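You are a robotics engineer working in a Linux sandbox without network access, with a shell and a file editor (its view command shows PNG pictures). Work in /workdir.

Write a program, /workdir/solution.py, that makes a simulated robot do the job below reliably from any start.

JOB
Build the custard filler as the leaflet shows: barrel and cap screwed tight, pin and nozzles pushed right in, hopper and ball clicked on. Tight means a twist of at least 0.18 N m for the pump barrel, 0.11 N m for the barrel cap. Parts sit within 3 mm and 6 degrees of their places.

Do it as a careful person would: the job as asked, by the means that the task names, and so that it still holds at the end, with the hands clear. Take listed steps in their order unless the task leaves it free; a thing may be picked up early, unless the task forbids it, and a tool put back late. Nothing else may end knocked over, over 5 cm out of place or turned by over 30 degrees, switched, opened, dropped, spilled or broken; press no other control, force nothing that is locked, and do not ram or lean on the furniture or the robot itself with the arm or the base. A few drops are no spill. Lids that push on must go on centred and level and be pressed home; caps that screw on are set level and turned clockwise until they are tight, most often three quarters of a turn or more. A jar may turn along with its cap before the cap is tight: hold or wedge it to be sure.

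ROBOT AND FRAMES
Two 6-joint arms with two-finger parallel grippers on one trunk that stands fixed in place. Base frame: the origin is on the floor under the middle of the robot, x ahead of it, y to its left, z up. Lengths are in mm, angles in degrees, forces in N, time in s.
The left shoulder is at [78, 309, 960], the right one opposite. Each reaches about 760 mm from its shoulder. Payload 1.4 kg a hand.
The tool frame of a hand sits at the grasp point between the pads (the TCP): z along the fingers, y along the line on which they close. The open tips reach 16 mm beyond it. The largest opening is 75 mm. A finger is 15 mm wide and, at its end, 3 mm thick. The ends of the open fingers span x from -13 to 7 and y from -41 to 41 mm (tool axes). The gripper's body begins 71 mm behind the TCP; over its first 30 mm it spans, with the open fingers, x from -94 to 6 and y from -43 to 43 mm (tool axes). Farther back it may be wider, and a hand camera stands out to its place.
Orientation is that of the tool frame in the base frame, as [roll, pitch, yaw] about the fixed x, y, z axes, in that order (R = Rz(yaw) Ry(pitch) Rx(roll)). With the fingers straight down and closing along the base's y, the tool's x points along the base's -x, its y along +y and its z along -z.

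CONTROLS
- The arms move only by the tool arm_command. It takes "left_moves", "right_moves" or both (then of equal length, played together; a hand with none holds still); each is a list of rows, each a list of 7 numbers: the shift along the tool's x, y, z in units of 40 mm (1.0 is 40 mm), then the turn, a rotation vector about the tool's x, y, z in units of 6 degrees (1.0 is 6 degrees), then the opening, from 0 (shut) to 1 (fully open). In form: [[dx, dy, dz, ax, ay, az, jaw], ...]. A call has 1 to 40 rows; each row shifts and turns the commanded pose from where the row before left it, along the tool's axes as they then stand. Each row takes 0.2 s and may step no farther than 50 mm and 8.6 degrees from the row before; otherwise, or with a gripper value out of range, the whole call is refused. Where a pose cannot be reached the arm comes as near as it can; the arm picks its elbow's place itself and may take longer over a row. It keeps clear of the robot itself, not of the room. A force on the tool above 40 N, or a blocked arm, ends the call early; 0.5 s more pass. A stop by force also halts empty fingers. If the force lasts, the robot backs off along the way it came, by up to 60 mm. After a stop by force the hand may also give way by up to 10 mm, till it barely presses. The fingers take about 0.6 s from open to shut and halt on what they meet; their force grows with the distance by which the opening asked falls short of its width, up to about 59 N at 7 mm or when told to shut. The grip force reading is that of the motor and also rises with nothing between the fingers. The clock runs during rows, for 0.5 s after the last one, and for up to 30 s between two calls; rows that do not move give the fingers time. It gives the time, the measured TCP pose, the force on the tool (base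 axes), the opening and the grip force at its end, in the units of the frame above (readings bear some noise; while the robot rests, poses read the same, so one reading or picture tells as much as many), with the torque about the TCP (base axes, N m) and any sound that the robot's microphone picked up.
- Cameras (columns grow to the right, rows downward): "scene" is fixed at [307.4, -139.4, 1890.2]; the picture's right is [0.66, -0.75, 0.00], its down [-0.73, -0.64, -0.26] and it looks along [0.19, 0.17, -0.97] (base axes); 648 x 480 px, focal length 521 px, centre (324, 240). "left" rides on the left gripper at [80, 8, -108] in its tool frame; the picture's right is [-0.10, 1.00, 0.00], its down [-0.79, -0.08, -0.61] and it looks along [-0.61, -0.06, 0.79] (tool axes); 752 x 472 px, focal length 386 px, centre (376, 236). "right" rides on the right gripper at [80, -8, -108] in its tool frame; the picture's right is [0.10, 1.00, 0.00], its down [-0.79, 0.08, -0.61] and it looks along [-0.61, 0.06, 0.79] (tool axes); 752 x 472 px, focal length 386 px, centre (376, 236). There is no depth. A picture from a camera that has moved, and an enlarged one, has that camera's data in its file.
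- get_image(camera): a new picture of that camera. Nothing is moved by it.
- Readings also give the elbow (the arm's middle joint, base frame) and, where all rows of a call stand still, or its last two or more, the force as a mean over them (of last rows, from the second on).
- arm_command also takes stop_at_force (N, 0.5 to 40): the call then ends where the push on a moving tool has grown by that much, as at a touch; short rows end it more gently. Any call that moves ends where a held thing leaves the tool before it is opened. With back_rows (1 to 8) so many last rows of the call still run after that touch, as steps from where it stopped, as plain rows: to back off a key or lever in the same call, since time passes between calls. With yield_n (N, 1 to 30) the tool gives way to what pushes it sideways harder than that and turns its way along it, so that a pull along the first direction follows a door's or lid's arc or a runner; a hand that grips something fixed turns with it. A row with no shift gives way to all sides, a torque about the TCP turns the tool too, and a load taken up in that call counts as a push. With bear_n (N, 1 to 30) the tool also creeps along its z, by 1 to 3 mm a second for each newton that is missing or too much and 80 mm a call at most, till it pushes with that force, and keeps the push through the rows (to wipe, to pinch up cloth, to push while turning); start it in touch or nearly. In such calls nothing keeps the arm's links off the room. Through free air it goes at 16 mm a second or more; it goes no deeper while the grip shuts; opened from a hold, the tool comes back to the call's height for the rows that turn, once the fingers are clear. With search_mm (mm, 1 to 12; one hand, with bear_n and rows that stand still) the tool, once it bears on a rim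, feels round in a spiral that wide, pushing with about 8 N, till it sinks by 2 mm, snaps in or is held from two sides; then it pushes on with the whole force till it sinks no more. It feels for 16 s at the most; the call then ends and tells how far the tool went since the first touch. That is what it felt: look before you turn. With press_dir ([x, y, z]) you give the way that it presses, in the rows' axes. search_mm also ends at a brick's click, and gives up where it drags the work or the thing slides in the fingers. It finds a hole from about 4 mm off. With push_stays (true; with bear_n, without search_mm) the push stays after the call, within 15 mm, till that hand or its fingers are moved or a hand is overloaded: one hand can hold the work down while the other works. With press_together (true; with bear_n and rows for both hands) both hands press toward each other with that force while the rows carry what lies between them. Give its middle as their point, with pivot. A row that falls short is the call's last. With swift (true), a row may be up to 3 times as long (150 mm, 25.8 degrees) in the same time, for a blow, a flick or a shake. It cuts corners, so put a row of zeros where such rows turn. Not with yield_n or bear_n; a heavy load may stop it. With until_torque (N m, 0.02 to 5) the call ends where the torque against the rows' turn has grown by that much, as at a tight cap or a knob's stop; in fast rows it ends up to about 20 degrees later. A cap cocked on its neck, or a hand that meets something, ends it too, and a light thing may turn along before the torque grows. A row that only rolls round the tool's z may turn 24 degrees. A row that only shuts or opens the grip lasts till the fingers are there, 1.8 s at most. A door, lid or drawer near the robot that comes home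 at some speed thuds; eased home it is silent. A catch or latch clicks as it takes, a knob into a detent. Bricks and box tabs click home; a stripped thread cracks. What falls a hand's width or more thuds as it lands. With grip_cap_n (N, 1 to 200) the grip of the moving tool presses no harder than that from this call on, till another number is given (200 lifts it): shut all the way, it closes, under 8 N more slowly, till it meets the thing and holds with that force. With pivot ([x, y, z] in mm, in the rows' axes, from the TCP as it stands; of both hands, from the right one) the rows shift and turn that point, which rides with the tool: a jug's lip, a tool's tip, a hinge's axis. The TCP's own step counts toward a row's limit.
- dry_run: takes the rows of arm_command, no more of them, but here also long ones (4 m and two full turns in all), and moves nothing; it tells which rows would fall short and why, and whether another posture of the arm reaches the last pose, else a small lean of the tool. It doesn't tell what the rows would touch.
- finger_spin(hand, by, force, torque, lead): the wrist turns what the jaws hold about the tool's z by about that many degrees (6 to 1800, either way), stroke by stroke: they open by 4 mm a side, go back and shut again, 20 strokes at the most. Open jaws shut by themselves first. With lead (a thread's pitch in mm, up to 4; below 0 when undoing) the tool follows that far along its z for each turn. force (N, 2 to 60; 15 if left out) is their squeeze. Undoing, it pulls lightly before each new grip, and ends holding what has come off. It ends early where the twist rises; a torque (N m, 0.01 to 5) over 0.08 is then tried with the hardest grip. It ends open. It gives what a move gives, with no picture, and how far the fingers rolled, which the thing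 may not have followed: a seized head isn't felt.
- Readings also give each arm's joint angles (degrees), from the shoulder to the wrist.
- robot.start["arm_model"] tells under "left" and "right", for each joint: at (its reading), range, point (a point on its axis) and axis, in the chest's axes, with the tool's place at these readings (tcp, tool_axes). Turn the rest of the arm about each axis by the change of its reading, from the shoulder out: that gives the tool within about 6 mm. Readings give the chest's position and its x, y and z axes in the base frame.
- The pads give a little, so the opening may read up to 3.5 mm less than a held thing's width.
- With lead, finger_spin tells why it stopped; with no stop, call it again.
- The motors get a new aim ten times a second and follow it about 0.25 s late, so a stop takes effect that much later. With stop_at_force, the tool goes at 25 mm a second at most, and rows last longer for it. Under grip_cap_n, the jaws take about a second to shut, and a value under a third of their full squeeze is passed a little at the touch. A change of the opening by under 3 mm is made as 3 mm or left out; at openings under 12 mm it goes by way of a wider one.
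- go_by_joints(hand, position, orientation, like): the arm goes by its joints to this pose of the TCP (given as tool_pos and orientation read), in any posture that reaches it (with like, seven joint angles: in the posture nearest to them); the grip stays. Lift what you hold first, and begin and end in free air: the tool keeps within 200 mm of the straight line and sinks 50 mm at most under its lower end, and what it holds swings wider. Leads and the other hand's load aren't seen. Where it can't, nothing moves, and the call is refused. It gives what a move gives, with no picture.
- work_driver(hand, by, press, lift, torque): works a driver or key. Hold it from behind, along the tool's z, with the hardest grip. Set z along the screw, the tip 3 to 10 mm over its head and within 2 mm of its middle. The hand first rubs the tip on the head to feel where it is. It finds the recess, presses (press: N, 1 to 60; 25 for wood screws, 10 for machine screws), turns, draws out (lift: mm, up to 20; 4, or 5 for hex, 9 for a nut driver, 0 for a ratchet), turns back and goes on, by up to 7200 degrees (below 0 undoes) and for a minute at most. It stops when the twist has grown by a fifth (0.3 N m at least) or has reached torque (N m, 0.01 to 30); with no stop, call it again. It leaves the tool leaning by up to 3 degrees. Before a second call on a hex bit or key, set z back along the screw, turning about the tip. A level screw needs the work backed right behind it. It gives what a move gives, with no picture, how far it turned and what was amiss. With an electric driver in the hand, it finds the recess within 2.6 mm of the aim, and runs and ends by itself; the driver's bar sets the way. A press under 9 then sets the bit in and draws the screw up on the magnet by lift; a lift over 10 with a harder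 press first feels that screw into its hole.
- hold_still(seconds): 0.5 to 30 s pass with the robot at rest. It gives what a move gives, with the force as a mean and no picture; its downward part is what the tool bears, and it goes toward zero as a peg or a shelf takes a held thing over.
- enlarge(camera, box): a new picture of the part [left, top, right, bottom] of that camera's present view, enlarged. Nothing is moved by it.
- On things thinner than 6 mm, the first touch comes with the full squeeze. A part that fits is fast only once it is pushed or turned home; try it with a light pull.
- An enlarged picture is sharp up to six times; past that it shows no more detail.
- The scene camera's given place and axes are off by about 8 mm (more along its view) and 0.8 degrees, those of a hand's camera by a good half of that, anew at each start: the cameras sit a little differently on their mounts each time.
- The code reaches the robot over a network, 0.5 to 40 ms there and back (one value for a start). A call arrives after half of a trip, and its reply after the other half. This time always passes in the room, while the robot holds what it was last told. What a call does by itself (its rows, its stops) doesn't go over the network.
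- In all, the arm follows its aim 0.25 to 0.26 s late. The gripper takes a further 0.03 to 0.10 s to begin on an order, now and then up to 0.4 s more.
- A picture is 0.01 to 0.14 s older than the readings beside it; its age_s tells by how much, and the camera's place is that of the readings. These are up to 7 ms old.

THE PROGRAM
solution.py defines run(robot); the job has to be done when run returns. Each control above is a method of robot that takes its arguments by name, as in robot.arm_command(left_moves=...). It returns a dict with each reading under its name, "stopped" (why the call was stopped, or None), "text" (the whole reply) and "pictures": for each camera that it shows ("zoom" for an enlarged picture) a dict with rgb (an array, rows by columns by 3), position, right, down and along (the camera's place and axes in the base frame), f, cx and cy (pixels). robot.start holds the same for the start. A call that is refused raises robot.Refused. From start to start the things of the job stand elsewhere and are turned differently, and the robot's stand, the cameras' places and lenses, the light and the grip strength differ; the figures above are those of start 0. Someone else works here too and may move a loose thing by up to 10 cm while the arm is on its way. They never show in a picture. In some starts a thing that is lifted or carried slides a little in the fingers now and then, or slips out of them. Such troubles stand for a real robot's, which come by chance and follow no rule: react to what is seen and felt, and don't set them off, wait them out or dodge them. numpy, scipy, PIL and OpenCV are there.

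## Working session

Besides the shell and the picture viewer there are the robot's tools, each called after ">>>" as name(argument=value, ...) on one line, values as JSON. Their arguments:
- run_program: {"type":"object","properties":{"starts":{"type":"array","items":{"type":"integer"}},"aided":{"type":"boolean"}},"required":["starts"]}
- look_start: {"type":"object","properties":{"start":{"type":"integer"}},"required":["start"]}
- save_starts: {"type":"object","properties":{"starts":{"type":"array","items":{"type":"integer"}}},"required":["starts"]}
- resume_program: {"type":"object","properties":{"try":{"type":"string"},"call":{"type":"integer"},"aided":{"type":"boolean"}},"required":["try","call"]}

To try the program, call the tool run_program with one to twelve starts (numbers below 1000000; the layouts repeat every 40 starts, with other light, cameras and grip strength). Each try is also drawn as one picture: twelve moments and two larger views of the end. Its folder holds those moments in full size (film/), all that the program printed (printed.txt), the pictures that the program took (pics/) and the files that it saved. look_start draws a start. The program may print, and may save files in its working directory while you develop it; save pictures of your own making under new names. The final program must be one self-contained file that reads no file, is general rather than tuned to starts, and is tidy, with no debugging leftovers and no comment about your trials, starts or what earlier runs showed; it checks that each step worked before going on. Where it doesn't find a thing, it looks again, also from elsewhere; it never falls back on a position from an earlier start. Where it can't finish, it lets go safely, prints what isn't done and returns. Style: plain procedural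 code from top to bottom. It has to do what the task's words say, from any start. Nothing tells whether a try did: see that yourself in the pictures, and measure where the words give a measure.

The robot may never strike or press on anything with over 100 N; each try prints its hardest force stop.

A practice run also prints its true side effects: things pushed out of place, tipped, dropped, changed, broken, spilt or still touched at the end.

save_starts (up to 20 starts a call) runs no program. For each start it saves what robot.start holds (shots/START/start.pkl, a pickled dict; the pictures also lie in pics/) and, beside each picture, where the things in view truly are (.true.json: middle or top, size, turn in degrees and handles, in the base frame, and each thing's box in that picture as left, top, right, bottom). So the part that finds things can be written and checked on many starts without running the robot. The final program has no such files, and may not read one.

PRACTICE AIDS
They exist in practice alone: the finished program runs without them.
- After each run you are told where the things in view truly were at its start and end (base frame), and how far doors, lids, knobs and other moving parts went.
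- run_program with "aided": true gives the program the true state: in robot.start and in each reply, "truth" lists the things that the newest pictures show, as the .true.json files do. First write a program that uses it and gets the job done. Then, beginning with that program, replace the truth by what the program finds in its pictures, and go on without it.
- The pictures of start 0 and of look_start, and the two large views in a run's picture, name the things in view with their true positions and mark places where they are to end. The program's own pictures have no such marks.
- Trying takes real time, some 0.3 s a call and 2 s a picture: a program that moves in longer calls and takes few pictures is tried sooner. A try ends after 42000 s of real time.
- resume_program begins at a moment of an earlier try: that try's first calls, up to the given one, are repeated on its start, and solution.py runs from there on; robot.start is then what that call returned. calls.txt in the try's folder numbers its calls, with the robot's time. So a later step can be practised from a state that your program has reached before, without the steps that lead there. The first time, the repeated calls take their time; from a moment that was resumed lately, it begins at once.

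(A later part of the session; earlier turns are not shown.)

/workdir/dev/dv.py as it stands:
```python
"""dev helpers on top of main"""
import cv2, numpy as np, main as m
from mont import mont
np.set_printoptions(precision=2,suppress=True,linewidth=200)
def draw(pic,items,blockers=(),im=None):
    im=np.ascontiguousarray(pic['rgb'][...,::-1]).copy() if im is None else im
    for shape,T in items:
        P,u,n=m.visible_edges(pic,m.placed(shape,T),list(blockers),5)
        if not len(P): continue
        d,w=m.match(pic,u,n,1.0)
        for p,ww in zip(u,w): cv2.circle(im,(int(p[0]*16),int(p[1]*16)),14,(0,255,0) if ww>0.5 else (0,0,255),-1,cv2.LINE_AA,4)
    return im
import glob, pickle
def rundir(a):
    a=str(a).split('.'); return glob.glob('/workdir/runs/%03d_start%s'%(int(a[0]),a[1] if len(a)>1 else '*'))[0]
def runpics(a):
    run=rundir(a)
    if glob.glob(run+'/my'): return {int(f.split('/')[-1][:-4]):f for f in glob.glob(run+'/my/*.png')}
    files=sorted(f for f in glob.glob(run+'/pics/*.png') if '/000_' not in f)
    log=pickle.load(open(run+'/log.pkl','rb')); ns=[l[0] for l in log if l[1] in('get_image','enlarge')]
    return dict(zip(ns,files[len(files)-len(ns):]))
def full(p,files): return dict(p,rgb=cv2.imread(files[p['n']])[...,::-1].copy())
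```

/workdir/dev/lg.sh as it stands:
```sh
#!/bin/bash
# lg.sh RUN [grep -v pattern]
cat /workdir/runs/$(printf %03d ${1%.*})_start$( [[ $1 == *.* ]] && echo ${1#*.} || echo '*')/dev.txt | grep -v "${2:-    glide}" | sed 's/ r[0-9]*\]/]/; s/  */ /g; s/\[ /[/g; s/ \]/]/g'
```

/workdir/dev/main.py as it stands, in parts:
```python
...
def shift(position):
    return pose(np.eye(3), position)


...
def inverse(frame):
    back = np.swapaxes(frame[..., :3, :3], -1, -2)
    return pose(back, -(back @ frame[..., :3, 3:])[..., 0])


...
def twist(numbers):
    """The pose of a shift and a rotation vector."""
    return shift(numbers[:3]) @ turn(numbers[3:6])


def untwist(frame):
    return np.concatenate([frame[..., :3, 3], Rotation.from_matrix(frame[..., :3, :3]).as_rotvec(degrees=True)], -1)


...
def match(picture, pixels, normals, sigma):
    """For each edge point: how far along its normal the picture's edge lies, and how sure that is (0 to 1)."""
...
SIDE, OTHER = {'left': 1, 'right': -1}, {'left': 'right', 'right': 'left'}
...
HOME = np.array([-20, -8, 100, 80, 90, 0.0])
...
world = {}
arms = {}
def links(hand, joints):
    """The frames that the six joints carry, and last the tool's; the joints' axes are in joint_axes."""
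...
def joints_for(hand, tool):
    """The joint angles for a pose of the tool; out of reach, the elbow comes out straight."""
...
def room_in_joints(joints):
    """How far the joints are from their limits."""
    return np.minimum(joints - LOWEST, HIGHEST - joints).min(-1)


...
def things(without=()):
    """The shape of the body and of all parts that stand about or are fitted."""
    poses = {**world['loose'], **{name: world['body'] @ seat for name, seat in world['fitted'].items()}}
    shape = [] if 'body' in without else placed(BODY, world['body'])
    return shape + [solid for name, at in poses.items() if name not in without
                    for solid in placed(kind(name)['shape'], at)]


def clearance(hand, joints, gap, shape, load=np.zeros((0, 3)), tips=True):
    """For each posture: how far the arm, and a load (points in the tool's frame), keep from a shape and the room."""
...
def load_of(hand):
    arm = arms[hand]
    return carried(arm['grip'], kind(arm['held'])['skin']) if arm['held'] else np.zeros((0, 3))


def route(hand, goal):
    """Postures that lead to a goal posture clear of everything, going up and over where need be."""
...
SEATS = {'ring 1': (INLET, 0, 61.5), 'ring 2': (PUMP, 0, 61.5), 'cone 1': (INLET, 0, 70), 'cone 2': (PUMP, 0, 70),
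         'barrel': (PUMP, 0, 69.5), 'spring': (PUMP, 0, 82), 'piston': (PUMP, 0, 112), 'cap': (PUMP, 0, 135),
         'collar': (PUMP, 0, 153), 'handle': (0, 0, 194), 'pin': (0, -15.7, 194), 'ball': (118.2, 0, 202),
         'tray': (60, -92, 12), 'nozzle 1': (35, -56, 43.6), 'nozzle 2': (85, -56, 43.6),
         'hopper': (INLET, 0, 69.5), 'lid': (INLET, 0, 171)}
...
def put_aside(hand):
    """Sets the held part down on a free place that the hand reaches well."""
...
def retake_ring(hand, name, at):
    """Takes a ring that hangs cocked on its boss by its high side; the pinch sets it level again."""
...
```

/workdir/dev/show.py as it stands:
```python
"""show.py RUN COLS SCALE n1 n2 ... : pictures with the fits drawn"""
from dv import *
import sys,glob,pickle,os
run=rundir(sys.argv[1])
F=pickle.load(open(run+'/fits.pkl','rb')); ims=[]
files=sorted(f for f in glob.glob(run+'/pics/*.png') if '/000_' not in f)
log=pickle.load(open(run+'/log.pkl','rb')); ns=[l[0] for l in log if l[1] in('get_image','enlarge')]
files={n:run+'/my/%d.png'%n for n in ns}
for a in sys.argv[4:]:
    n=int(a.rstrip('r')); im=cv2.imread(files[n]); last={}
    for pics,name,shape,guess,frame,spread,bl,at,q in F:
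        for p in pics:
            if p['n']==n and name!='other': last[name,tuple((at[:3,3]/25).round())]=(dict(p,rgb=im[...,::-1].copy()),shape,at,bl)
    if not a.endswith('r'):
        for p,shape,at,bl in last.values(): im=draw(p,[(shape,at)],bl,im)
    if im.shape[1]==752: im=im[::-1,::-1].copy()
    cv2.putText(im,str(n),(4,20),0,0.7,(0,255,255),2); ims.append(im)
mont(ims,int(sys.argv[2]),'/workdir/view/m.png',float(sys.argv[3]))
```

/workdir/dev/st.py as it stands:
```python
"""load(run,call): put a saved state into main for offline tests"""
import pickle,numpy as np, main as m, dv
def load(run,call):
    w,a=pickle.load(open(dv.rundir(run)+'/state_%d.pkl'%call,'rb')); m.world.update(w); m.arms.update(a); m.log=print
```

```bash
cd /workdir/dev; python3 show.py 55.1 3 0.6 1738 1751 1756 1761 1766 2368; ./lg.sh 55.1 "trim\|  fit\|search" | awk -F'[][ ]' '$2>=765 && $2<=810' | cut -c1-170
```

```text
[768 1034s] glide [0.8 1.1 2.2 -2.8 0.6 1.8] err [0.14 0.13 -0.14 0.36 0.04 0.24] aim-read [0.67 1.82 -0.51 -0.43 0.13 1.12] L
[771 1037s] glide [0.1 2.3 1.9 -4.4 -0. 0.4] err [0.09 0.01 0.38 -0.51 -0.01 0.08] aim-read [0.35 1.77 -0.07 -1.12 -0.15 1.08] 
[771 1037s] pick miss [-0.8 -1.1 -1. 0. 0.1 0.]
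[772 1038s] gap 6.7 for 8 [-0.8 -1.1 -1. 0. 0.1 0.]
[773 1040s] glide [0. -2.7 -1.1 3.8 0. 0.] err [0. 0.71 -0.96 -0.89 -0.09 0.12] aim-read [0.22 -0.41 -1.76 -0.29 -0.34 0.4] 
[779 1047s] look handle [13.8 -50.6 62.8 -1.1 -0.4 0.3] verr [0.5 -0.8 0.3]
[782 1051s] glide [0.1 1.4 2.9 -4.6 0.8 1.2] err [0.03 -0.29 -0.4 -0.68 0.05 -0.19] aim-read [0.1 1.46 -0.85 -1.29 0.16 0.81] L
[785 1052s] look handle [2.1 -3.7 21.6 9.3 -0.6 -0.3] verr [0.1 -1.4 0.3]
[787 1055s] glide [0.3 1.2 1.6 -4.5 0.6 1.3] err [-0.31 -0.35 0.38 -1.11 -0.17 0.05] aim-read [0.29 1.27 -0.26 -2.06 -0.04 0.95] L
[790 1056s] look handle [-0.2 -3.7 24.8 9.3 -0.6 0.2] verr [-0.1 -1.8 0.5]
[792 1059s] glide [0.3 1.5 1.2 -4.1 0.5 1.4] err [-0.34 -0.47 0.06 -0.6 -0.12 -0.06] aim-read [0.26 0.97 -0.39 -2.1 0.02 0.86] L
[795 1060s] look handle [-2. -3.2 22.7 9. -0.6 0.2] verr [0.1 -1.2 0.4]
[797 1063s] glide [0.5 1.3 1.4 -4.1 0.8 1.4] err [-0.45 0.08 0.19 -0.11 -0.07 -0.07] aim-read [0.15 1.29 -0.23 -1.92 0.07 0.83] L
[800 1064s] look handle [-3.8 -2.6 32. 10.2 0.2 0.4] verr [-0.5 -1.4 0.8]
[807 1074s] dip 0 [-0.1 -1.3 15.7 11. -2.2 0.6]
[808 1076s] glide [-0.3 -1.3 3.1 -1.6 -1.3 2.1] err [-0.04 0.38 0.37 0.45 -0.52 -0.01] aim-read [-0.31 -0.73 0.05 -1.41 -0.92 0.85] 
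[808 1076s] wipe [-0.3 -4. 22.5 11.2 0.3 -0.4]
[809 1079s] glide [-2.2 8. -15.6 17.8 -5.4 2.3] err [-0.08 0.76 -0.1 0.35 -0.13 -0.82] aim-read [-0.35 2. -0.9 0.95 -0.53 0.04] 
[809 1079s] straight [-1.5 -2.4 19. 0.7 0.9 -0.6]
[810 1083s] rock [0.7 -2.3 18.6 0.5 -0.6 0.1]
```

View /workdir/view/m.png

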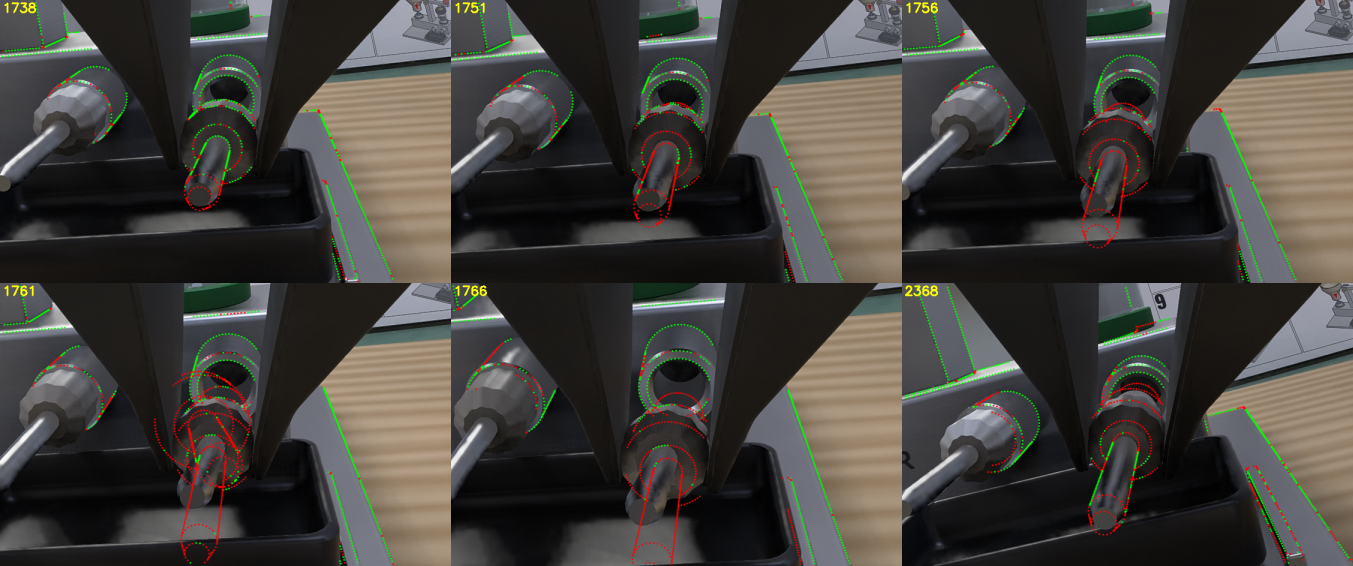

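```bash
cd /workdir/dev; ./lg.sh 55.1 "    glide\|trim\|  fit\|search" | awk -F'[][ ]' '$2<=760 || ($2>=1256 && $2<=1358)' | cut -c1-130 | grep -v "look [a-z]* *[12]* *$\|TRUTH\|STATE\|gap\|pick miss" | head -150
```

```text
[4 2s] find_body () 0.69 [569.8 45.2 758.8 -0. -0. -90.6]
[75 113s] grasp ring 1 left tilt 26 1.14 1.08
[95 164s] look ring 1 [3.3 -45.4 63.6 -0. 0.2 -0.1] verr [-0.2 -0.1 0.3]
[101 169s] look ring 1 [-0.4 1.4 30.7 1.5 7.7 -0.] verr [0.5 0.8 0.4]
[109 181s] dip 0 [0.8 -1.7 17.4 0.2 7.5 -0.5]
[110 182s] wipe [-1.7 0.9 18.3 1.2 7.3 -0.5]
[111 183s] straight [-0.9 0.4 17.2 1.4 7.9 -0.2]
[114 184s] look ring 1 [-0.8 0.4 17.7 1.6 7.5 -0.2] verr [0.1 0.7 0.4]
[119 188s] SEATED ring 1 0.76 [0.3 0. 12. 7.8 23.7 -1.2] verr [0.2 0.8 0.3]
[124 194s] SEATED ring 1 0.78 [0.2 0.2 11.9 7.6 23.7 -1.1] verr [0.2 1. 0.2]
[129 199s] SEATED ring 1 0.74 [0.1 -1.2 13.1 7.7 24. -1.1] verr [0.1 -0.4 1.4]
[134 205s] SEATED ring 1 0.67 [-0.6 -1. 11.2 7.3 23.5 -1.1] verr [-0.7 -0.1 -0.5]
[148 224s] TROUBLE the ring 1 does not sit right
[155 231s] look ring 1 [-3.9 -44.6 61.4 -6.6 -1.7 0.8] verr [-0.4 -0.6 0.]
[161 236s] look ring 1 [2.7 0.4 30.7 2.5 7.9 0.3] verr [-0.4 -0.5 0.4]
[164 241s] dip 0 [0.7 -1.1 16.4 1.3 8.7 0.4]
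[165 243s] wipe [-1. 1.3 17.9 2. 7.2 -0.8]
[166 244s] straight [-0.2 1. 16.5 2.3 7.7 -0.4]
[169 245s] look ring 1 [0.7 1.9 16.3 2.5 7.9 -0.8] verr [0.6 1.1 -0.]
[174 249s] SEATED ring 1 0.75 [0.8 0.7 0.1 0.5 -0.1 0.] verr [0.1 1.1 -0.2]
[174 249s] grasp ring 2 left tilt 46 1.11 1.07
[193 277s] look ring 2 [-9.7 -46. 64.1 -0.2 0. -0.1] verr [-0.2 0. -0.2]
[199 283s] look ring 2 [-4.6 4.3 36.3 0.3 -8.3 -0.1] verr [0.1 -0.8 0.]
[204 287s] look ring 2 [0.5 1.4 34.7 0.2 -8.3 -0.1] verr [0.2 0.2 0.3]
[208 293s] dip 0 [-1.7 -0.1 18.4 -0.7 -7.4 0.1]
[209 295s] wipe [2.3 1.1 21. 0.3 -7.2 0.7]
[210 296s] straight [2.2 1.1 18.4 0.7 -7.4 0.6]
[213 297s] look ring 2 [1.4 1.3 19.8 0.8 -4.5 0.7] verr [0.3 0. 0.5]
[219 302s] look ring 2 [-2.5 -2.2 28.4 -0.5 -8. 0.5] verr [0.2 -0.3 0.]
[221 305s] dip 0 [-2. -0.2 18.7 -0.3 -7.8 0.7]
[222 307s] wipe [2.2 0.9 20.3 0.1 -7.3 0.6]
[223 308s] straight [1.5 1.4 18.8 0.3 -7.4 0.6]
[226 309s] look ring 2 [1.1 1.2 19.4 -0. -5.9 0.2] verr [-0. -0. 0.1]
[232 314s] look ring 2 [0.2 0.6 32.1 -0. -8.2 0.1] verr [-0.1 -0.5 -0.2]
[237 322s] dip 1.2 [-1.1 1.4 19. -0.3 -7.6 0.4]
[238 324s] wipe [0.8 1. 18.9 -0.2 -7.2 0.5]
[239 325s] straight [0.8 1.2 18.5 0.2 -7.5 0.4]
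[242 326s] look ring 2 [-0.3 1.4 18.3 0. -8.4 0.4] verr [-0.6 0.2 -0.1]
[247 330s] SEATED ring 2 0.55 [1.4 3.6 10. -15.8 -9.5 -0.1] verr [1. 3.6 -1.5]
[252 337s] SEATED ring 2 0.73 [0.4 -0.1 11.5 -15.6 -9. -0.] verr [0. -0.2 0.]
[257 342s] SEATED ring 2 0.71 [-0.8 -0.7 12. -15.9 -8.9 -0.] verr [-1.2 -0.7 0.4]
[258 346s] TROUBLE there is no free way for the left arm
[261 351s] grasp cone 1 left tilt 30 1.15 1.08
[280 373s] look cone 1 [5.5 -47.8 56.3 0.3 -0.7 -0.5] verr [-0.2 -0.5 -0.2]
[286 380s] look cone 1 [0.9 -0.4 22.8 0.2 0.1 -0.2] verr [0.2 -0. 0.2]
[288 383s] dip 0 [-0.5 -1.2 5.4 -0.9 0.8 -0.1]
[291 384s] look cone 1 [-0.1 -1.3 5.8 -1. 0.8 -0.] verr [-0.7 0.3 0.3]
[292 386s] feed 0 [0.9 0.5 1.2 0.2 0. -0.2] [2.5 -1.8 2.2]
[297 389s] SEATED cone 1 0.67 [0.9 0.5 -0. -0. 0.1 -0.] verr [0.2 -0.1 0.5]
[297 389s] grasp cone 2 left tilt 46 1.12 0.97
[316 414s] look cone 2 [-0.6 -45.2 56.5 0.3 0. -0.1] verr [-0.1 -0.4 -0.]
[322 420s] look cone 2 [-2.2 1.8 24.4 0.5 -0.2 0.4] verr [0.1 -0.5 -0.1]
[324 423s] dip 0 [-0.4 -0.7 5.2 -1. -0.1 -0.2]
[327 424s] look cone 2 [0.5 -0.4 5.5 -1.1 -0.4 0.] verr [-0.3 0.6 0.]
[328 426s] feed 0 [0.8 0.4 0.7 0.4 0.2 0.2] [3. -1.9 -0.1]
[333 429s] SEATED cone 2 0.63 [-0.2 1.2 -0.4 0.3 0.4 -0.] verr [0.1 0.9 0.1]
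[333 429s] grasp barrel left tilt 50 1.15 0.87
[352 460s] look barrel [4.2 -48.2 53.5 0.1 0.2 -0.5] verr [-0.2 -1.5 0.6]
[358 466s] look barrel [-3.3 -2.1 18.8 -1.1 0.5 -0.3] verr [0.3 -1.5 0.9]
[363 470s] look barrel [0.1 -1.2 20.1 -0.7 0. -0.1] verr [-0.6 -0.9 0.2]
[366 474s] dip 0 [-1.8 -2.2 6.5 -1. 0.7 0.3]
[369 475s] look barrel [-0.1 0.2 6.5 0.1 0.1 0.3] verr [0.2 -0. 0.6]
[374 479s] SEATED barrel 0.54 [0. 0. 6.4 -0.4 0.2 -0.] verr [0.4 0.1 0.5]
[385 497s] SEATED barrel 0.61 [-1.6 -0.1 6. -0.2 0.9 -0.] verr [-0.7 -0.2 0.1]
[388 505s] stroke 13.5 17 twist 0.14 [1.2 -0.3 3.1 -0.3 -0.2 -0.2] [-0.3 -1.9 -1.1] [-0.15 -0.08 0.13]
[394 512s] SEATED barrel 0.62 [-1.1 -0.1 5.5 -0.2 0.9 -0.] verr [-0.2 -0.1 -0.4]
[397 520s] stroke 13.5 17 twist 0.10 [1.7 -0.5 2.4 -0.5 -0.2 -0.4] [-1.3 -1.8 -0.4] [-0.07 0.11 0.09]
[403 527s] SEATED barrel 0.63 [-1.4 -0.1 4.5 -0.2 1. -0.] verr [-0.5 -0.1 -0.4]
[406 534s] stroke 13.5 17 twist 0.06 [-1.6 -0.4 0.3 -0.2 -0.5 -0.4] [1.5 0.6 -0.3] [-0.14 0.07 0.06]
[412 542s] SEATED barrel 0.62 [-1.2 -0.1 3.8 -0.1 1. -0.] verr [-0.3 -0.1 -0.1]
[415 549s] stroke 13.5 17 twist 0.08 [-0.8 -0.2 0.9 -0.4 -0.5 -0.] [-1.9 -2.7 1.4] [0.02 0.03 0.06]
[421 556s] SEATED barrel 0.63 [-1.3 -0.1 3. -0.2 1. -0.] verr [-0.3 -0.1 0.1]
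[424 564s] stroke 13.5 17 twist 0.04 [2.5 -0.4 2.4 -0.3 -0.2 -0.3] [-0.8 -1.5 0.] [-0.19 -0.03 0.03]
[430 571s] SEATED barrel 0.63 [-1.4 -0.1 2.2 -0.1 1. -0.] verr [-0.4 -0.2 -0.7]
[433 579s] stroke 13.5 17 twist 0.07 [-0.7 -0.6 -0.4 -0.1 -0.4 -0.1] [-3. -2. 0.6] [0.04 0. 0.05]
[439 586s] SEATED barrel 0.64 [-1.1 -0.1 1.5 -0.1 0.9 -0.] verr [-0.2 -0.2 -0.4]
[442 593s] stroke 13.5 17 twist 0.09 [-1.8 -0.5 0.6 -0.4 -0.5 -0.3] [-1.9 -1.7 0.1] [-0.16 0.03 0.08]
[448 600s] SEATED barrel 0.62 [-1.3 -0.1 0.5 -0.1 0.7 -0.] verr [-0.5 -0.2 -0.4]
[451 608s] stroke 13.5 17 twist 0.29 [-3.6 -0.4 1. -1.3 -0.3 -0.9] [-1.3 -1.9 0.2] [-0.09 0.02 0.28]
[457 615s] SEATED barrel 0.66 [-2.1 -0.3 -0.8 0.1 -0.5 -0.] verr [-2.1 -0.5 -0.7]
[460 624s] stroke 23.4 4 twist 0.41 [-1.4 -1.4 3. -1.1 -1. -1.1] [5.8 1. -0.3] [0.07 0.1 0.39]
[466 628s] SEATED barrel 0.71 [-1.5 0.9 -0.6 -0. -0.4 -0.] verr [-1.5 0.7 -0.5]
[469 633s] stroke 23.4 4 twist 0.43 [-3.4 -0.6 2.5 -1.4 -1.4 -1.1] [3.7 0.9 -1.7] [0.18 -0.04 0.42]
[475 638s] SEATED barrel 0.71 [-1.4 0.8 -0.6 -0. -0.4 -0.] verr [-1.4 0.6 -0.5]
[476 640s] grasp spring right tilt 42 1.1 1.08
[495 662s] look spring [23.3 -45.4 103.8 -1.5 -0.6 0.2] [-1.4 2.5 -1.] verr [-1.8 2.9 -1.3]
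[501 668s] look spring [-0.1 0.3 71. -1.2 0.5 -0.1] [-0.9 1.7 -0.2] verr [-2.6 5.1 -1.1]
[505 674s] dip 0 [0. 0.3 61.1 -1.6 0.2 -0.]
[506 678s] rock [-1.5 5.5 56.2 0.6 0.9 0.2]
[509 679s] look spring [-0.2 -0.3 57.8 -10.7 -5.5 -0.1] [-0.7 1.2 0.1] verr [-2. 3.5 -0.4]
[510 683s] feed 48 [-0.7 2.1 52.8 0.7 0.1 0.3] [2.7 2. -0.6]
[511 687s] rock [-0.8 1.1 49.7 0.4 0.2 0.2]
[516 691s] look spring [-0.7 1.2 0.1] 
[516 691s] SEATED spring 0.43 [0.4 1.2 -1.5 -2.2 0.2 0.] verr [-0.2 2.6 -1.5]
[516 691s] grasp piston left tilt 54 1.15 1.08
[536 721s] look piston [-8. -46.4 71.6 -1.1 0.8 -0.2] [-0.7 1.2 0.1] verr [0.3 3.5 -0.7]
[542 726s] look piston [-3.3 0.1 43.9 -0.6 0.3 -0.4] [-0.7 1.2 0.1] verr [0.5 2.5 -0.5]
[547 730s] look piston [1.4 0.1 41.1 -0.2 0.3 -0.1] [-3.1 -0.7 0.6] verr [-0.3 3.4 -0.7]
[549 733s] dip 0 [-1. -0.3 31.1 -0.8 1.2 0.2]
[550 738s] rock [4.2 0.7 17.8 -0.1 -0.3 -0.4]
[553 739s] look piston [0. 0.9 19. -0.3 -0.3 -0.2] [-0.2 0.2 -0.] verr [-0.1 2.1 -0.5]
[554 741s] feed 5.0 [-0.7 2.2 4.9 0.4 -0.2 0.4] [0.8 -0.1 1.1]
[555 742s] feed 1 [0.1 2.3 2.3 0.6 -0.4 0.3] [0.5 0.7 0.7]
[560 745s] look piston [-0.2 0.2 -0.] 
[560 745s] SEATED piston 0.68 [0.3 1.3 -0.1 -0.3 0.1 0.] verr [-0.3 1.3 0.4]
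[560 745s] grasp cap left tilt 42 1.1 0.57
[579 773s] look cap [-9.9 -44.7 81.6 -0.2 -0. -0.2] [0.6 1.4 -0.9] verr [0.2 1.7 -0.2]
[585 778s] look cap [-4.1 2.6 39.8 -0.1 -0.1 0.2] [0.7 1.5 -0.7] verr [-0.1 1. 0.2]
[590 782s] look cap [-1.8 -1.2 37.6 -0.6 0.5 -0.1] [0.7 1.8 -0.7] verr [0.2 0.5 -0.]
[595 786s] look cap [-0.7 -1.8 40.9 -0.5 0.2 -0.2] [0.6 1.9 -0.6] verr [0.2 1.1 -0.6]
[600 790s] look cap [-0.8 0.6 44.3 -0.1 0.2 0.3] [0.7 1.7 -0.5] verr [0.2 1.1 -0.2]
[604 796s] dip 0 [-0.6 -0.4 33.6 -1. 0.6 0.1]
[605 800s] rock [-5.5 -8. 13.3 -2.9 1.9 -0.3]
[608 801s] look cap [-4.8 -7.4 13.9 -2.8 1.6 -0.3] [0.7 1.7 -0.5] verr [-0.6 0.6 0.4]
[609 803s] feed 5 [0.5 0.6 6.6 0.1 -0.1 0.] [4.4 -2.6 2.3]
[614 806s] look cap [0. 0. 0.] 
[614 806s] SEATED cap 0.59 [-0.3 0.3 5.8 -0.9 0.2 -0.] verr [0. 0.3 -0.1]
[620 819s] look cap [0. 0. 0.] 
[625 825s] look cap [0. 0. 0.] 
[625 825s] SEATED cap 0.59 [1.1 -0.4 6.3 -0.2 -0.3 0.] verr [1.4 -0.5 0.4]
[628 833s] stroke 8.25 18 twist 0.10 [0.3 -1.8 1.9 -0.5 -0.7 -0.5] [-1.8 -2.1 -0.9] [-0.15 0.06 0.09]
[634 840s] look cap [0. 0. 0.] 
[634 840s] SEATED cap 0.64 [-0.5 -0.3 5.3 -0.1 -0.1 -0.] verr [-0.3 -0.5 0.4]
[637 848s] stroke 8.25 18 twist 0.37 [1.4 -1.6 2.8 -0.4 -0.2 -0.4] [-4.1 -4.3 -0.2] [0.18 -0.25 0.35]
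[643 855s] look cap [0. 0. 0.] 
[643 855s] SEATED cap 0.62 [-0.1 0.1 4.6 -0.1 -0.3 -0.] verr [0.2 -0.1 0.7]
[646 863s] stroke 8.25 18 twist 1.12 [-0.3 -1.2 2.9 -0.6 -0.5 -0.7] [-6. -6.7 0.4] [0.65 -1.08 1.09]
[652 870s] look cap [0. 0. 0.] 
[652 870s] SEATED cap 0.6 [-0.3 -0.3 3.8 -0.1 -0.1 0.] verr [-0.3 -0.7 0.9]
[655 878s] stroke 8.25 18 twist 1.15 [-0.3 -1.4 2.9 -0.8 -0.7 -0.9] [-3.5 -5.9 -0.8] [0.49 -1.13 1.13]
[661 885s] look cap [0. 0. 0.] 
[661 885s] SEATED cap 0.6 [-1.4 -0.5 2.8 -0.1 0. -0.] verr [-0.6 -1. -0.1]
[664 893s] stroke 8.25 18 twist 0.03 [-0.7 -2.6 -0.7 0. -1. -0.5] [1.8 0.2 -0.2] [-0.23 0.08 0.03]
[670 901s] look cap [0. 0. 0.] 
[670 901s] SEATED cap 0.62 [0.9 0.1 2.2 -0. -0.3 0.] verr [1.6 -0.5 0.3]
[673 909s] stroke 8.25 18 twist 0.10 [1.1 -1.9 0.5 -0.3 -0.8 -0.5] [-2.2 -2.9 -0.3] [-0.12 0.06 0.08]
[679 916s] look cap [0. 0. 0.] 
[679 916s] SEATED cap 0.64 [-0.8 0.4 1.2 -0. -0.1 -0.] verr [0. -0.2 0.3]
[682 924s] stroke 8.25 18 twist 1.27 [-2. -1.6 0.4 -0.7 -1.2 -0.8] [-5.5 -8.3 -0.6] [0.61 -1.15 1.23]
[688 932s] look cap [0. 0. 0.] 
[688 932s] SEATED cap 0.61 [1.3 -0.1 0.6 -0. -0.3 0.] verr [1. -0.7 0.7]
[691 940s] stroke 8.25 18 twist 0.30 [2.7 -2. -1.6 -0.5 0.3 -1.3] [-1.6 -2.6 -0.9] [0.08 0. 0.27]
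[697 948s] look cap [0. 0. 0.] 
[697 948s] SEATED cap 0.62 [1.3 -0.2 0.4 -0.1 -0.3 0.] verr [1.1 -0.8 0.5]
[700 957s] stroke 14.3 4 twist 0.54 [-3.5 -1.3 -0.8 -1. -1.1 -2.6] [-0.2 -2.3 0.8] [-0.01 -0.03 0.53]
[706 962s] look cap [0. 0. 0.] 
[706 962s] SEATED cap 0.64 [1.5 -1.2 0.2 -0.2 -0.1 0.] verr [1.3 -1.7 0.3]
[709 966s] stroke 14.3 4 twist 0.39 [1.6 -1.1 0. -0.9 -0.4 -2.] [-1.3 -1.1 0.5] [0. -0.05 0.39]
[715 971s] look cap [0. 0. 0.] 
[715 971s] SEATED cap 0.63 [1.7 -1.1 0.1 -0.1 -0.1 0.] verr [1.4 -1.7 0.2]
```

```bash
cd /workdir/dev; cat ed.py; grep -h "SEATED ring\|look ring.*verr\|tap" ../runs/04[6-9]_*/dev.txt ../runs/05[0-3]_*/dev.txt | grep -B1 "SEATED\|tap" | grep -v "^--" | sed 's/ r[0-9]*\]/]/; s/  */ /g; s/\[ /[/g; s/ \]/]/g; s/verr.*//' | head -70; grep -n "def tap" -A22 src_v6/g_handling.py | head -40
```

```text
def path(p): return '/workdir/dev/src/'+p+('' if p.endswith('.py') else '.py')
def sub(p,a,b,n=1):
    s=open(path(p)).read(); assert a in s,(p,a); open(path(p),'w').write(s.replace(a,b) if n==0 else s.replace(a,b,n))
def between(p,a,b,new):
    s=open(path(p)).read(); i=s.index(a); j=s.index(b,i) if b else len(s); open(path(p),'w').write(s[:i]+new+s[j:])
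[127 190s] SEATED ring 1 0.25 [-1. 3. 2.6 2.8 -3.6 -0.]
[132 195s] SEATED ring 1 0.72 [0.1 2.1 11.6 5.6 -23.4 -0.1]
[137 200s] SEATED ring 1 0.36 [-0.2 -1.4 11. 2. -12.1 0.]
[142 206s] SEATED ring 1 0.76 [-1.2 -0.5 13. 5. -23.4 -0.1]
[250 318s] SEATED ring 1 0.26 [-1.1 4.6 -2.9 2.9 -5.2 -0.1]
[255 323s] SEATED ring 1 0.24 [-1.2 4. 4.3 0.8 0.3 -0.]
[260 328s] SEATED ring 1 0.26 [-1.7 -0.5 4.1 8.6 0.5 -0.]
[265 334s] SEATED ring 1 0.4 [3.1 3.7 11.3 8.4 -22.6 -0.]
[154 221s] tap [4.1 -0.3 2.6 0.1 0.3 0.1]
[155 223s] tap [6.4 -1.8 8.2 0.1 0.6 -0.6]
[159 226s] SEATED ring 1 0.76 [-0.6 -0.1 12.9 4.5 -20.1 -0.]
[202 277s] SEATED ring 2 0.71 [0.7 0.7 0.4 0.4 0. -0.]
[156 222s] tap [2.7 -0.4 -7.4]
[159 226s] tap [8. 3.7 -8.4]
[163 228s] SEATED ring 1 0.72 [-0.2 -0.1 12.6 2.7 -15.6 -0.]
[155 224s] tap [0.2 -5.4 -13.7]
[162 230s] SEATED ring 1 0.59 [-0.4 -0.1 12.8 8. -15.5 -0.]
[155 224s] tap [2. -3.4 -10.9]
[162 230s] SEATED ring 1 0.55 [0.6 0.8 12.1 12.8 -6.1 -0.]
```

```bash
cd /workdir/dev; cat > wt.py <<'E'
import pickle,sys,re,numpy as np,glob
for d in sys.argv[1:]:
    L=pickle.load(open(d+'/log.pkl','rb')); txt=open(d+'/dev.txt').read().split('\n')
    ev=[]
    for l in txt:
        r=re.match(r'\[(\d+) .*?\] +grasp (\w+)( \d)? (left|right)',l)
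        if r: ev.append((int(r[1]),r[2],r[4]))
    ev.append((10**6,'',''))
    for (a,name,hand),(b,_,_) in zip(ev,ev[1:]):
        f={0:[],1:[]}; shut=0; n=0
        for k,c,kw,r in L:
            if a<k<=b:
                if c=='arm_command' and hand+'_moves' in kw:
                    s=kw[hand+'_moves'][-1][6]==0
                    if s and not shut: n=0
                    shut=s
                if c=='hold_still':
                    n+=1
                    if not shut or n<=4: f[int(shut)].append(r.get(hand+'_mean force',r[hand+'_force'])[2])
        print(name,hand,np.round(f[0][:2],1),np.round(f[1][:4],1))
E
python3 wt.py ../runs/055_start1 | head -24;  python3 wt.py ../runs/041_start0 ../runs/042_start0 ../runs/045_start0
```

```text
ring left [1.1 0.8] [-1.4 -0.5  1.2  3.3]
ring left [1.5 1.1] [-1.5 -0.3  1.3  1.3]
cone left [1.3 1. ] [-1.4 -0.6  0.8  0.2]
cone left [0.9 1.2] [-1.5 -0.3  1.1 -0.1]
barrel left [1.4 1.4] [-1.9 -1.3  0.5  0. ]
spring right [0.9 1.1] [-1.7 -1.3  1.1  1. ]
piston left [1.  1.4] [-1.9 -1.6  0.4  0. ]
cap left [1.  1.1] [-1.6 -1.6  0.8  0.5]
collar right [0.8 0.8] [-1.3 -1.   0.8  0.5]
handle right [0.9 0.6] [-2.2 -0.1  0.5  0.3]
handle right [0.5 0.8] [-2.2 -0.4 -0.5  0.2]
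handle right [1.  1.2] [-2.2 -2.5  0.4  0.4]
pin right [1.4 0.8] [-2.1 -1.  -0.2 -1.2]
ball right [0.9 1.1] [-1.3 -1.   0.7  0.6]
tray right [0.9 0.9] [-1.3  0.4  0.5  0.5]
nozzle right [1.1 1.2] [-1.8  1.1  0.3  2.1]
nozzle right [1.4 0.9] [-1.6  0.9  0.3  1.4]
nozzle right [ 0.9 -1.2] []
nozzle right [0.7 0.7] [-1.4  1.   0.4  4.9]
nozzle right [1.2 1.3] [-1.6  0.7  4.8  0.8]
nozzle right [1.4 1. ] [-1.7  1.   0.3  0.8]
hopper left [1.  1.2] [-2.4 -0.7  0.1  0.5]
lid left [1.4 0.9] [-1.8  0.5  0.2  0.5]
```

```bash
cd /workdir/dev; cat > t_route.py <<'E'
import st, numpy as np, main as m
from main import *
np.set_printoptions(suppress=True,linewidth=200)
def dbg(hand,goal):
    arm, shape, load = arms[hand], things(), load_of(hand)
    nodes=[arm['joints']+arm['offsets'],goal]
    print('ends',[untwist(inverse(world['body'])@t).round() for t in links(hand,nodes)[-1]],np.round(nodes),'room',clearance(hand,nodes,arm['gap'],shape,load).round(1),arm['gap'],arm['held'])
    try: print('route',len(route(hand,goal)))
    except Trouble as t: print(t)
st.load('55.1',258)
class Stop(Exception): pass
m.open_jaw=lambda *a:None
def tr(hand,goal):
    dbg(hand,joints_for(hand,goal)); raise Stop
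m.travel=tr
at=shift(SEATS['ring 2'])@twist(np.array([-0.8,-0.7,12,-15.9,-8.9,0]))
try: retake_ring('left','ring 2',at)
except Stop: pass
for c in (199,257):
    st.load('55.4',c); print(c,{h:(a['held'],a['home']) for h,a in arms.items()})
    hand=next(h for h in SIDE if not arms[h]['home'])
    dbg(hand,HOME)
    if arms[hand]['held']:
        try: put_aside(hand)
        except Stop: pass
E
python3 t_route.py; ./lg.sh 55.4 "    glide\|trim\|  fit\|search" | grep -v "STATE\|look ring 1 *$" | cut -c1-130 | sed -n 1,75p
```

```text
ends [array([-73., -81., 163., -32., 137.,  12.]), array([ 77., -18., 129., -39., 146.,  10.])] [[ 17.  23.  97.  30.  62. -39.]
 [ 33.  68.  25.  60.  76. -24.]] room [36.  4.] 25.8 None
there is no free way for the left arm
199 {'left': (None, True), 'right': ('ring 1', False)}
ends [array([ -87.,  -18.,  137., -170.,   55.,    7.]), array([ 111.,  -97.,  278., -150.,   91.,   11.])] [[  0.  38.  74.  63.  89.  -6.]
 [-20.  -8. 100.  80.  90.   0.]] room [30.3 36. ] 7.0 ring 1
there is no free way for the right arm
ends [array([ -87.,  -18.,  137., -170.,   55.,    7.]), array([-59.,  82.,  47., 180.,   6.,  -9.])] [[  0.  38.  74.  63.  89.  -6.]
 [ -9.  53.  68.  55.  85. -55.]] room [30.3 26.6] 7.0 ring 1
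there is no free way for the right arm
257 {'left': (None, True), 'right': ('ring 1', False)}
ends [array([ -92.,  -13.,  138., -158.,   81.,    6.]), array([ 113.,  -96.,  277., -150.,   90.,   11.])] [[ -1.  40.  71.  65.  91.  12.]
 [-20.  -8. 100.  80.  90.   0.]] room [36. 36.] 6.4 ring 1
there is no free way for the right arm
ends [array([ -92.,  -13.,  138., -158.,   81.,    6.]), array([-59.,  82.,  46., 179.,   9., -10.])] [[ -1.  40.  71.  65.  91.  12.]
 [ -9.  53.  69.  55.  85. -56.]] room [36.  26.4] 6.4 ring 1
there is no free way for the right arm
[4 2s] find_body () 0.69 [432.2 -376.4 768.1 -0. -0. -136.3]
[60 98s] grasp ring 1 right tilt 30 1.11 1.1
[71 138s] pick miss [-2.7 0.8 -2.7 0.1 -0.2 -0.1]
[72 140s] gap 5.6 for 6 [-0.5 0.6 -0.1 0.1 -0.2 -0.]
[79 149s] look ring 1 [19.3 -36.9 60.8 0.6 -0.3 -0.2] verr [0. -0.4 0.5]
[85 156s] look ring 1 [-2.3 0.7 32.5 -2.7 8.2 0.6] verr [0.2 0. 0.2]
[90 160s] look ring 1 [-1.3 -1.3 31.3 -2.9 7.5 0.4] verr [0.4 0.1 -0.]
[95 164s] look ring 1 [-1.4 -2.7 32. -2.5 7.6 0.4] verr [0.2 0.2 0.7]
[100 168s] look ring 1 [-1.9 -0.5 30.5 -2.9 7.1 0.] verr [0.5 0.3 0.2]
[103 173s] dip 0 [1.6 -0.5 16.5 -3.1 4.9 -0.4]
[104 174s] wipe [-1.1 -1.2 16.2 -2.3 6.3 -0.1]
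[105 176s] straight [-0.7 -0.4 14.9 -2.6 6.7 0.]
[108 177s] look ring 1 [-0.8 -0.3 16. -0.4 5.2 -0.3] verr [0. 0.2 0.6]
[113 181s] SEATED ring 1 0.79 [-0. -0.2 12.4 -16.7 11.8 -1.7] verr [-0.1 -0. 0.8]
[118 190s] SEATED ring 1 0.78 [-0.3 -0. 12.3 -16.9 11.9 -1.8] verr [-0.3 0.2 0.7]
[123 194s] SEATED ring 1 0.76 [-0.8 0.6 11.8 -16.5 12.1 -0.] verr [-0.9 0.8 0.3]
[128 201s] SEATED ring 1 0.71 [-0.1 0.1 12.7 -16.8 12.3 -0.] verr [-0.1 0.3 1.1]
[140 220s] pick miss [0.3 0.9 0.5 0.2 -0.1 -0.]
[141 222s] gap 6.2 for 6 [-0.2 0.4 -0.1 0.2 -0. -0.6]
[142 223s] TROUBLE the ring 1 does not sit right
[149 230s] look ring 1 [14.8 -10.5 47.6 -4.3 -3.8 0.7] verr [-0.2 0.3 0.2]
[155 235s] look ring 1 [0.1 -0.1 31.8 -5.6 4.8 0.3] verr [0.2 0. 1.5]
[157 238s] dip 0 [1.8 -0.1 18. -6.4 3.5 0.3]
[158 240s] wipe [-1.4 -1.5 18.4 -5.8 4. 0.]
[159 241s] straight [0.1 -0.4 17. -5.9 3.9 0.1]
[162 242s] look ring 1 [-0.5 -0.6 17.3 -5.6 3.8 0.1] verr [0.2 0.3 -0.]
[167 246s] SEATED ring 1 0.78 [-0.3 0.2 12.2 -16.2 11.5 -1.7] verr [-0.4 0.4 -0.4]
[172 254s] SEATED ring 1 0.77 [-0.2 0.1 12.4 -16.7 11.1 -1.6] verr [-0.4 0.3 -0.2]
[177 259s] SEATED ring 1 0.77 [-0.9 0.7 11.8 -16.3 11.3 -0.] verr [-1.1 0.9 -0.8]
[182 266s] SEATED ring 1 0.69 [-0.1 0.2 12.8 -16.6 11.5 -0.] verr [-0.2 0.4 0.2]
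[194 284s] pick miss [-0.3 0.9 -1. 0.1 -0.1 -0.2]
[195 287s] gap 7.0 for 6 [0.5 -0.8 0.1 -0.2 0.2 -0.]
[196 288s] TROUBLE the ring 1 does not sit right
[199 293s] TROUBLE there is no free way for the right arm
[206 300s] look ring 1 [15.4 -12.9 46.8 -4.6 0.6 0.3] verr [-0.1 0.1 0.5]
[212 305s] look ring 1 [1.1 -0.9 31.1 -5.5 4.2 0.2] verr [0.4 -0.1 0.8]
[215 310s] dip 0 [1.6 -0.8 15.8 -5.8 3. 0.3]
[216 311s] wipe [-0.3 -1.7 16.4 -5.5 3.6 -0.]
[217 312s] straight [0.5 -1.3 15.1 -6.3 4.3 0.1]
[220 313s] look ring 1 [-0.5 -0.7 16.7 -4.6 3.8 0.2] verr [-0.5 0.8 0.3]
[225 318s] SEATED ring 1 0.78 [-0.3 0.2 12. -12.2 16. -2.4] verr [-0.1 0.1 0.4]
[230 326s] SEATED ring 1 0.79 [-0.5 0.3 12.1 -12.8 15.7 -2.3] verr [-0.3 0.2 0.6]
[235 331s] SEATED ring 1 0.54 [-0.9 4.2 6.7 -4.1 4.2 -0.] verr [-1.5 3.6 -4.6]
[240 337s] SEATED ring 1 0.76 [-0.2 -0.3 12.3 -12.1 15.9 0.] verr [-0. -0.4 0.8]
[252 354s] pick miss [1. 0.3 0.9 -0.1 0.1 0.2]
[253 357s] gap 6.4 for 6 [0.6 -0.9 0.3 -0. 0. 0.5]
[254 358s] TROUBLE the ring 1 does not sit right
[257 362s] TROUBLE there is no free way for the right arm
[264 369s] look ring 1 [22.7 -41. 57.6 -5.3 -0.7 0.2] verr [-0.2 -0.6 1.2]
[270 375s] look ring 1 [0.3 -0.4 29.2 -4.6 6.3 0.4] verr [-0.2 0.4 0.9]
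[272 378s] dip 0 [1.9 -0. 16.8 -5.2 4.9 0.3]
[273 380s] wipe [-1.8 -1.6 16.9 -4.2 6.1 0.3]
[274 381s] straight [-0.8 -0.9 15.6 -4.6 6.3 0.1]
[277 382s] look ring 1 [-1. -0.8 16.1 -4.2 5.6 0.2] verr [-0.2 0. 0.8]
[282 386s] SEATED ring 1 0.64 [-0.6 1. 10.7 -13.3 16.6 -2.5] verr [-0.3 1. -0.9]
[287 394s] SEATED ring 1 0.78 [-0.1 0.2 12.1 -13.9 16.9 -2.5] verr [0.2 0.2 0.5]
[292 399s] SEATED ring 1 0.54 [-0.7 4.4 6.3 -4.4 5. -0.] verr [-1.3 3.7 -5.]
[297 406s] SEATED ring 1 0.74 [0.2 -0.5 12.2 -13.2 17.1 0.] verr [0.5 -0.5 0.6]
[309 421s] pick miss [3. -0.6 2.9 0.2 0.7 -0.1]
[310 427s] gap 12.4 for 6 [1.5 -3.5 2.7 0.6 0.4 -0.4]
[311 429s] TROUBLE the ring 1 does not sit right
[311 429s] Traceback (most recent call last):
 File "/workdir/dev/main.py", line 1761, in build
 put_in(name)
 ~~~~~~^^^^^^
 File "/workdir/dev/main.py", line 1640, in put_in
 check_seat(hand, name)
 ~~~~~~~~~~^^^^^^^^^^^^
 File "/workdir/dev/main.py", line 1595, in check_seat
 raise Trouble('the %s does not sit right' % name)
main.Trouble: the ring 1 does not sit right

During handling of the above exception, another exception occurred:

Traceback (most recent call last):
```

```bash
cd /workdir/dev; cat >> t_route.py <<'E'
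print('-----')
st.load('55.4',257); hand='right'; arm=arms[hand]
a=arm['joints']+arm['offsets']; tool=links(hand,a)[-1]
print(world['board'][:3,3], load_of(hand).round().max(0))
for up in (0,40,90,150,220):
    j=joints_for(hand,shift(up*Z)@tool); J=np.linspace(j,HOME,8)
    print(up,room_in_joints(j).round(),clearance(hand,np.linspace(a,j,4),6,things(),load_of(hand)).round(),clearance(hand,J,6,things(),load_of(hand)).round(),(links(hand,J)[-1][:,2,3]-world['board'][2,3]).round())
E
python3 t_route.py | sed -n '/-----/,$p'
```

```text
-----
[ 415.47 -372.18  746.58] [23.  3. 21.]
0 23.0 [36. 36. 36. 36.] [36. 11. -8. -3. 16. 36. 36. 36.] [141. 171. 199. 223. 243. 260. 273. 282.]
40 14.0 [36. 36. 36. 36.] [36.  6. -1. 17. 31. 36. 36. 36.] [181. 205. 227. 245. 260. 271. 278. 282.]
90 1.0 [36. 36. 36. 36.] [36. 22. 36. 36. 36. 36. 36. 36.] [231. 249. 264. 275. 283. 287. 287. 282.]
150 -22.0 [36. 36. 36. 36.] [36. 36. 36. 36. 36. 36. 36. 36.] [283. 300. 312. 318. 318. 312. 300. 282.]
220 -27.0 [36. 36. 36. 36.] [36. 36. 36. 36. 36. 36. 36. 36.] [322. 332. 337. 336. 331. 320. 304. 282.]
```

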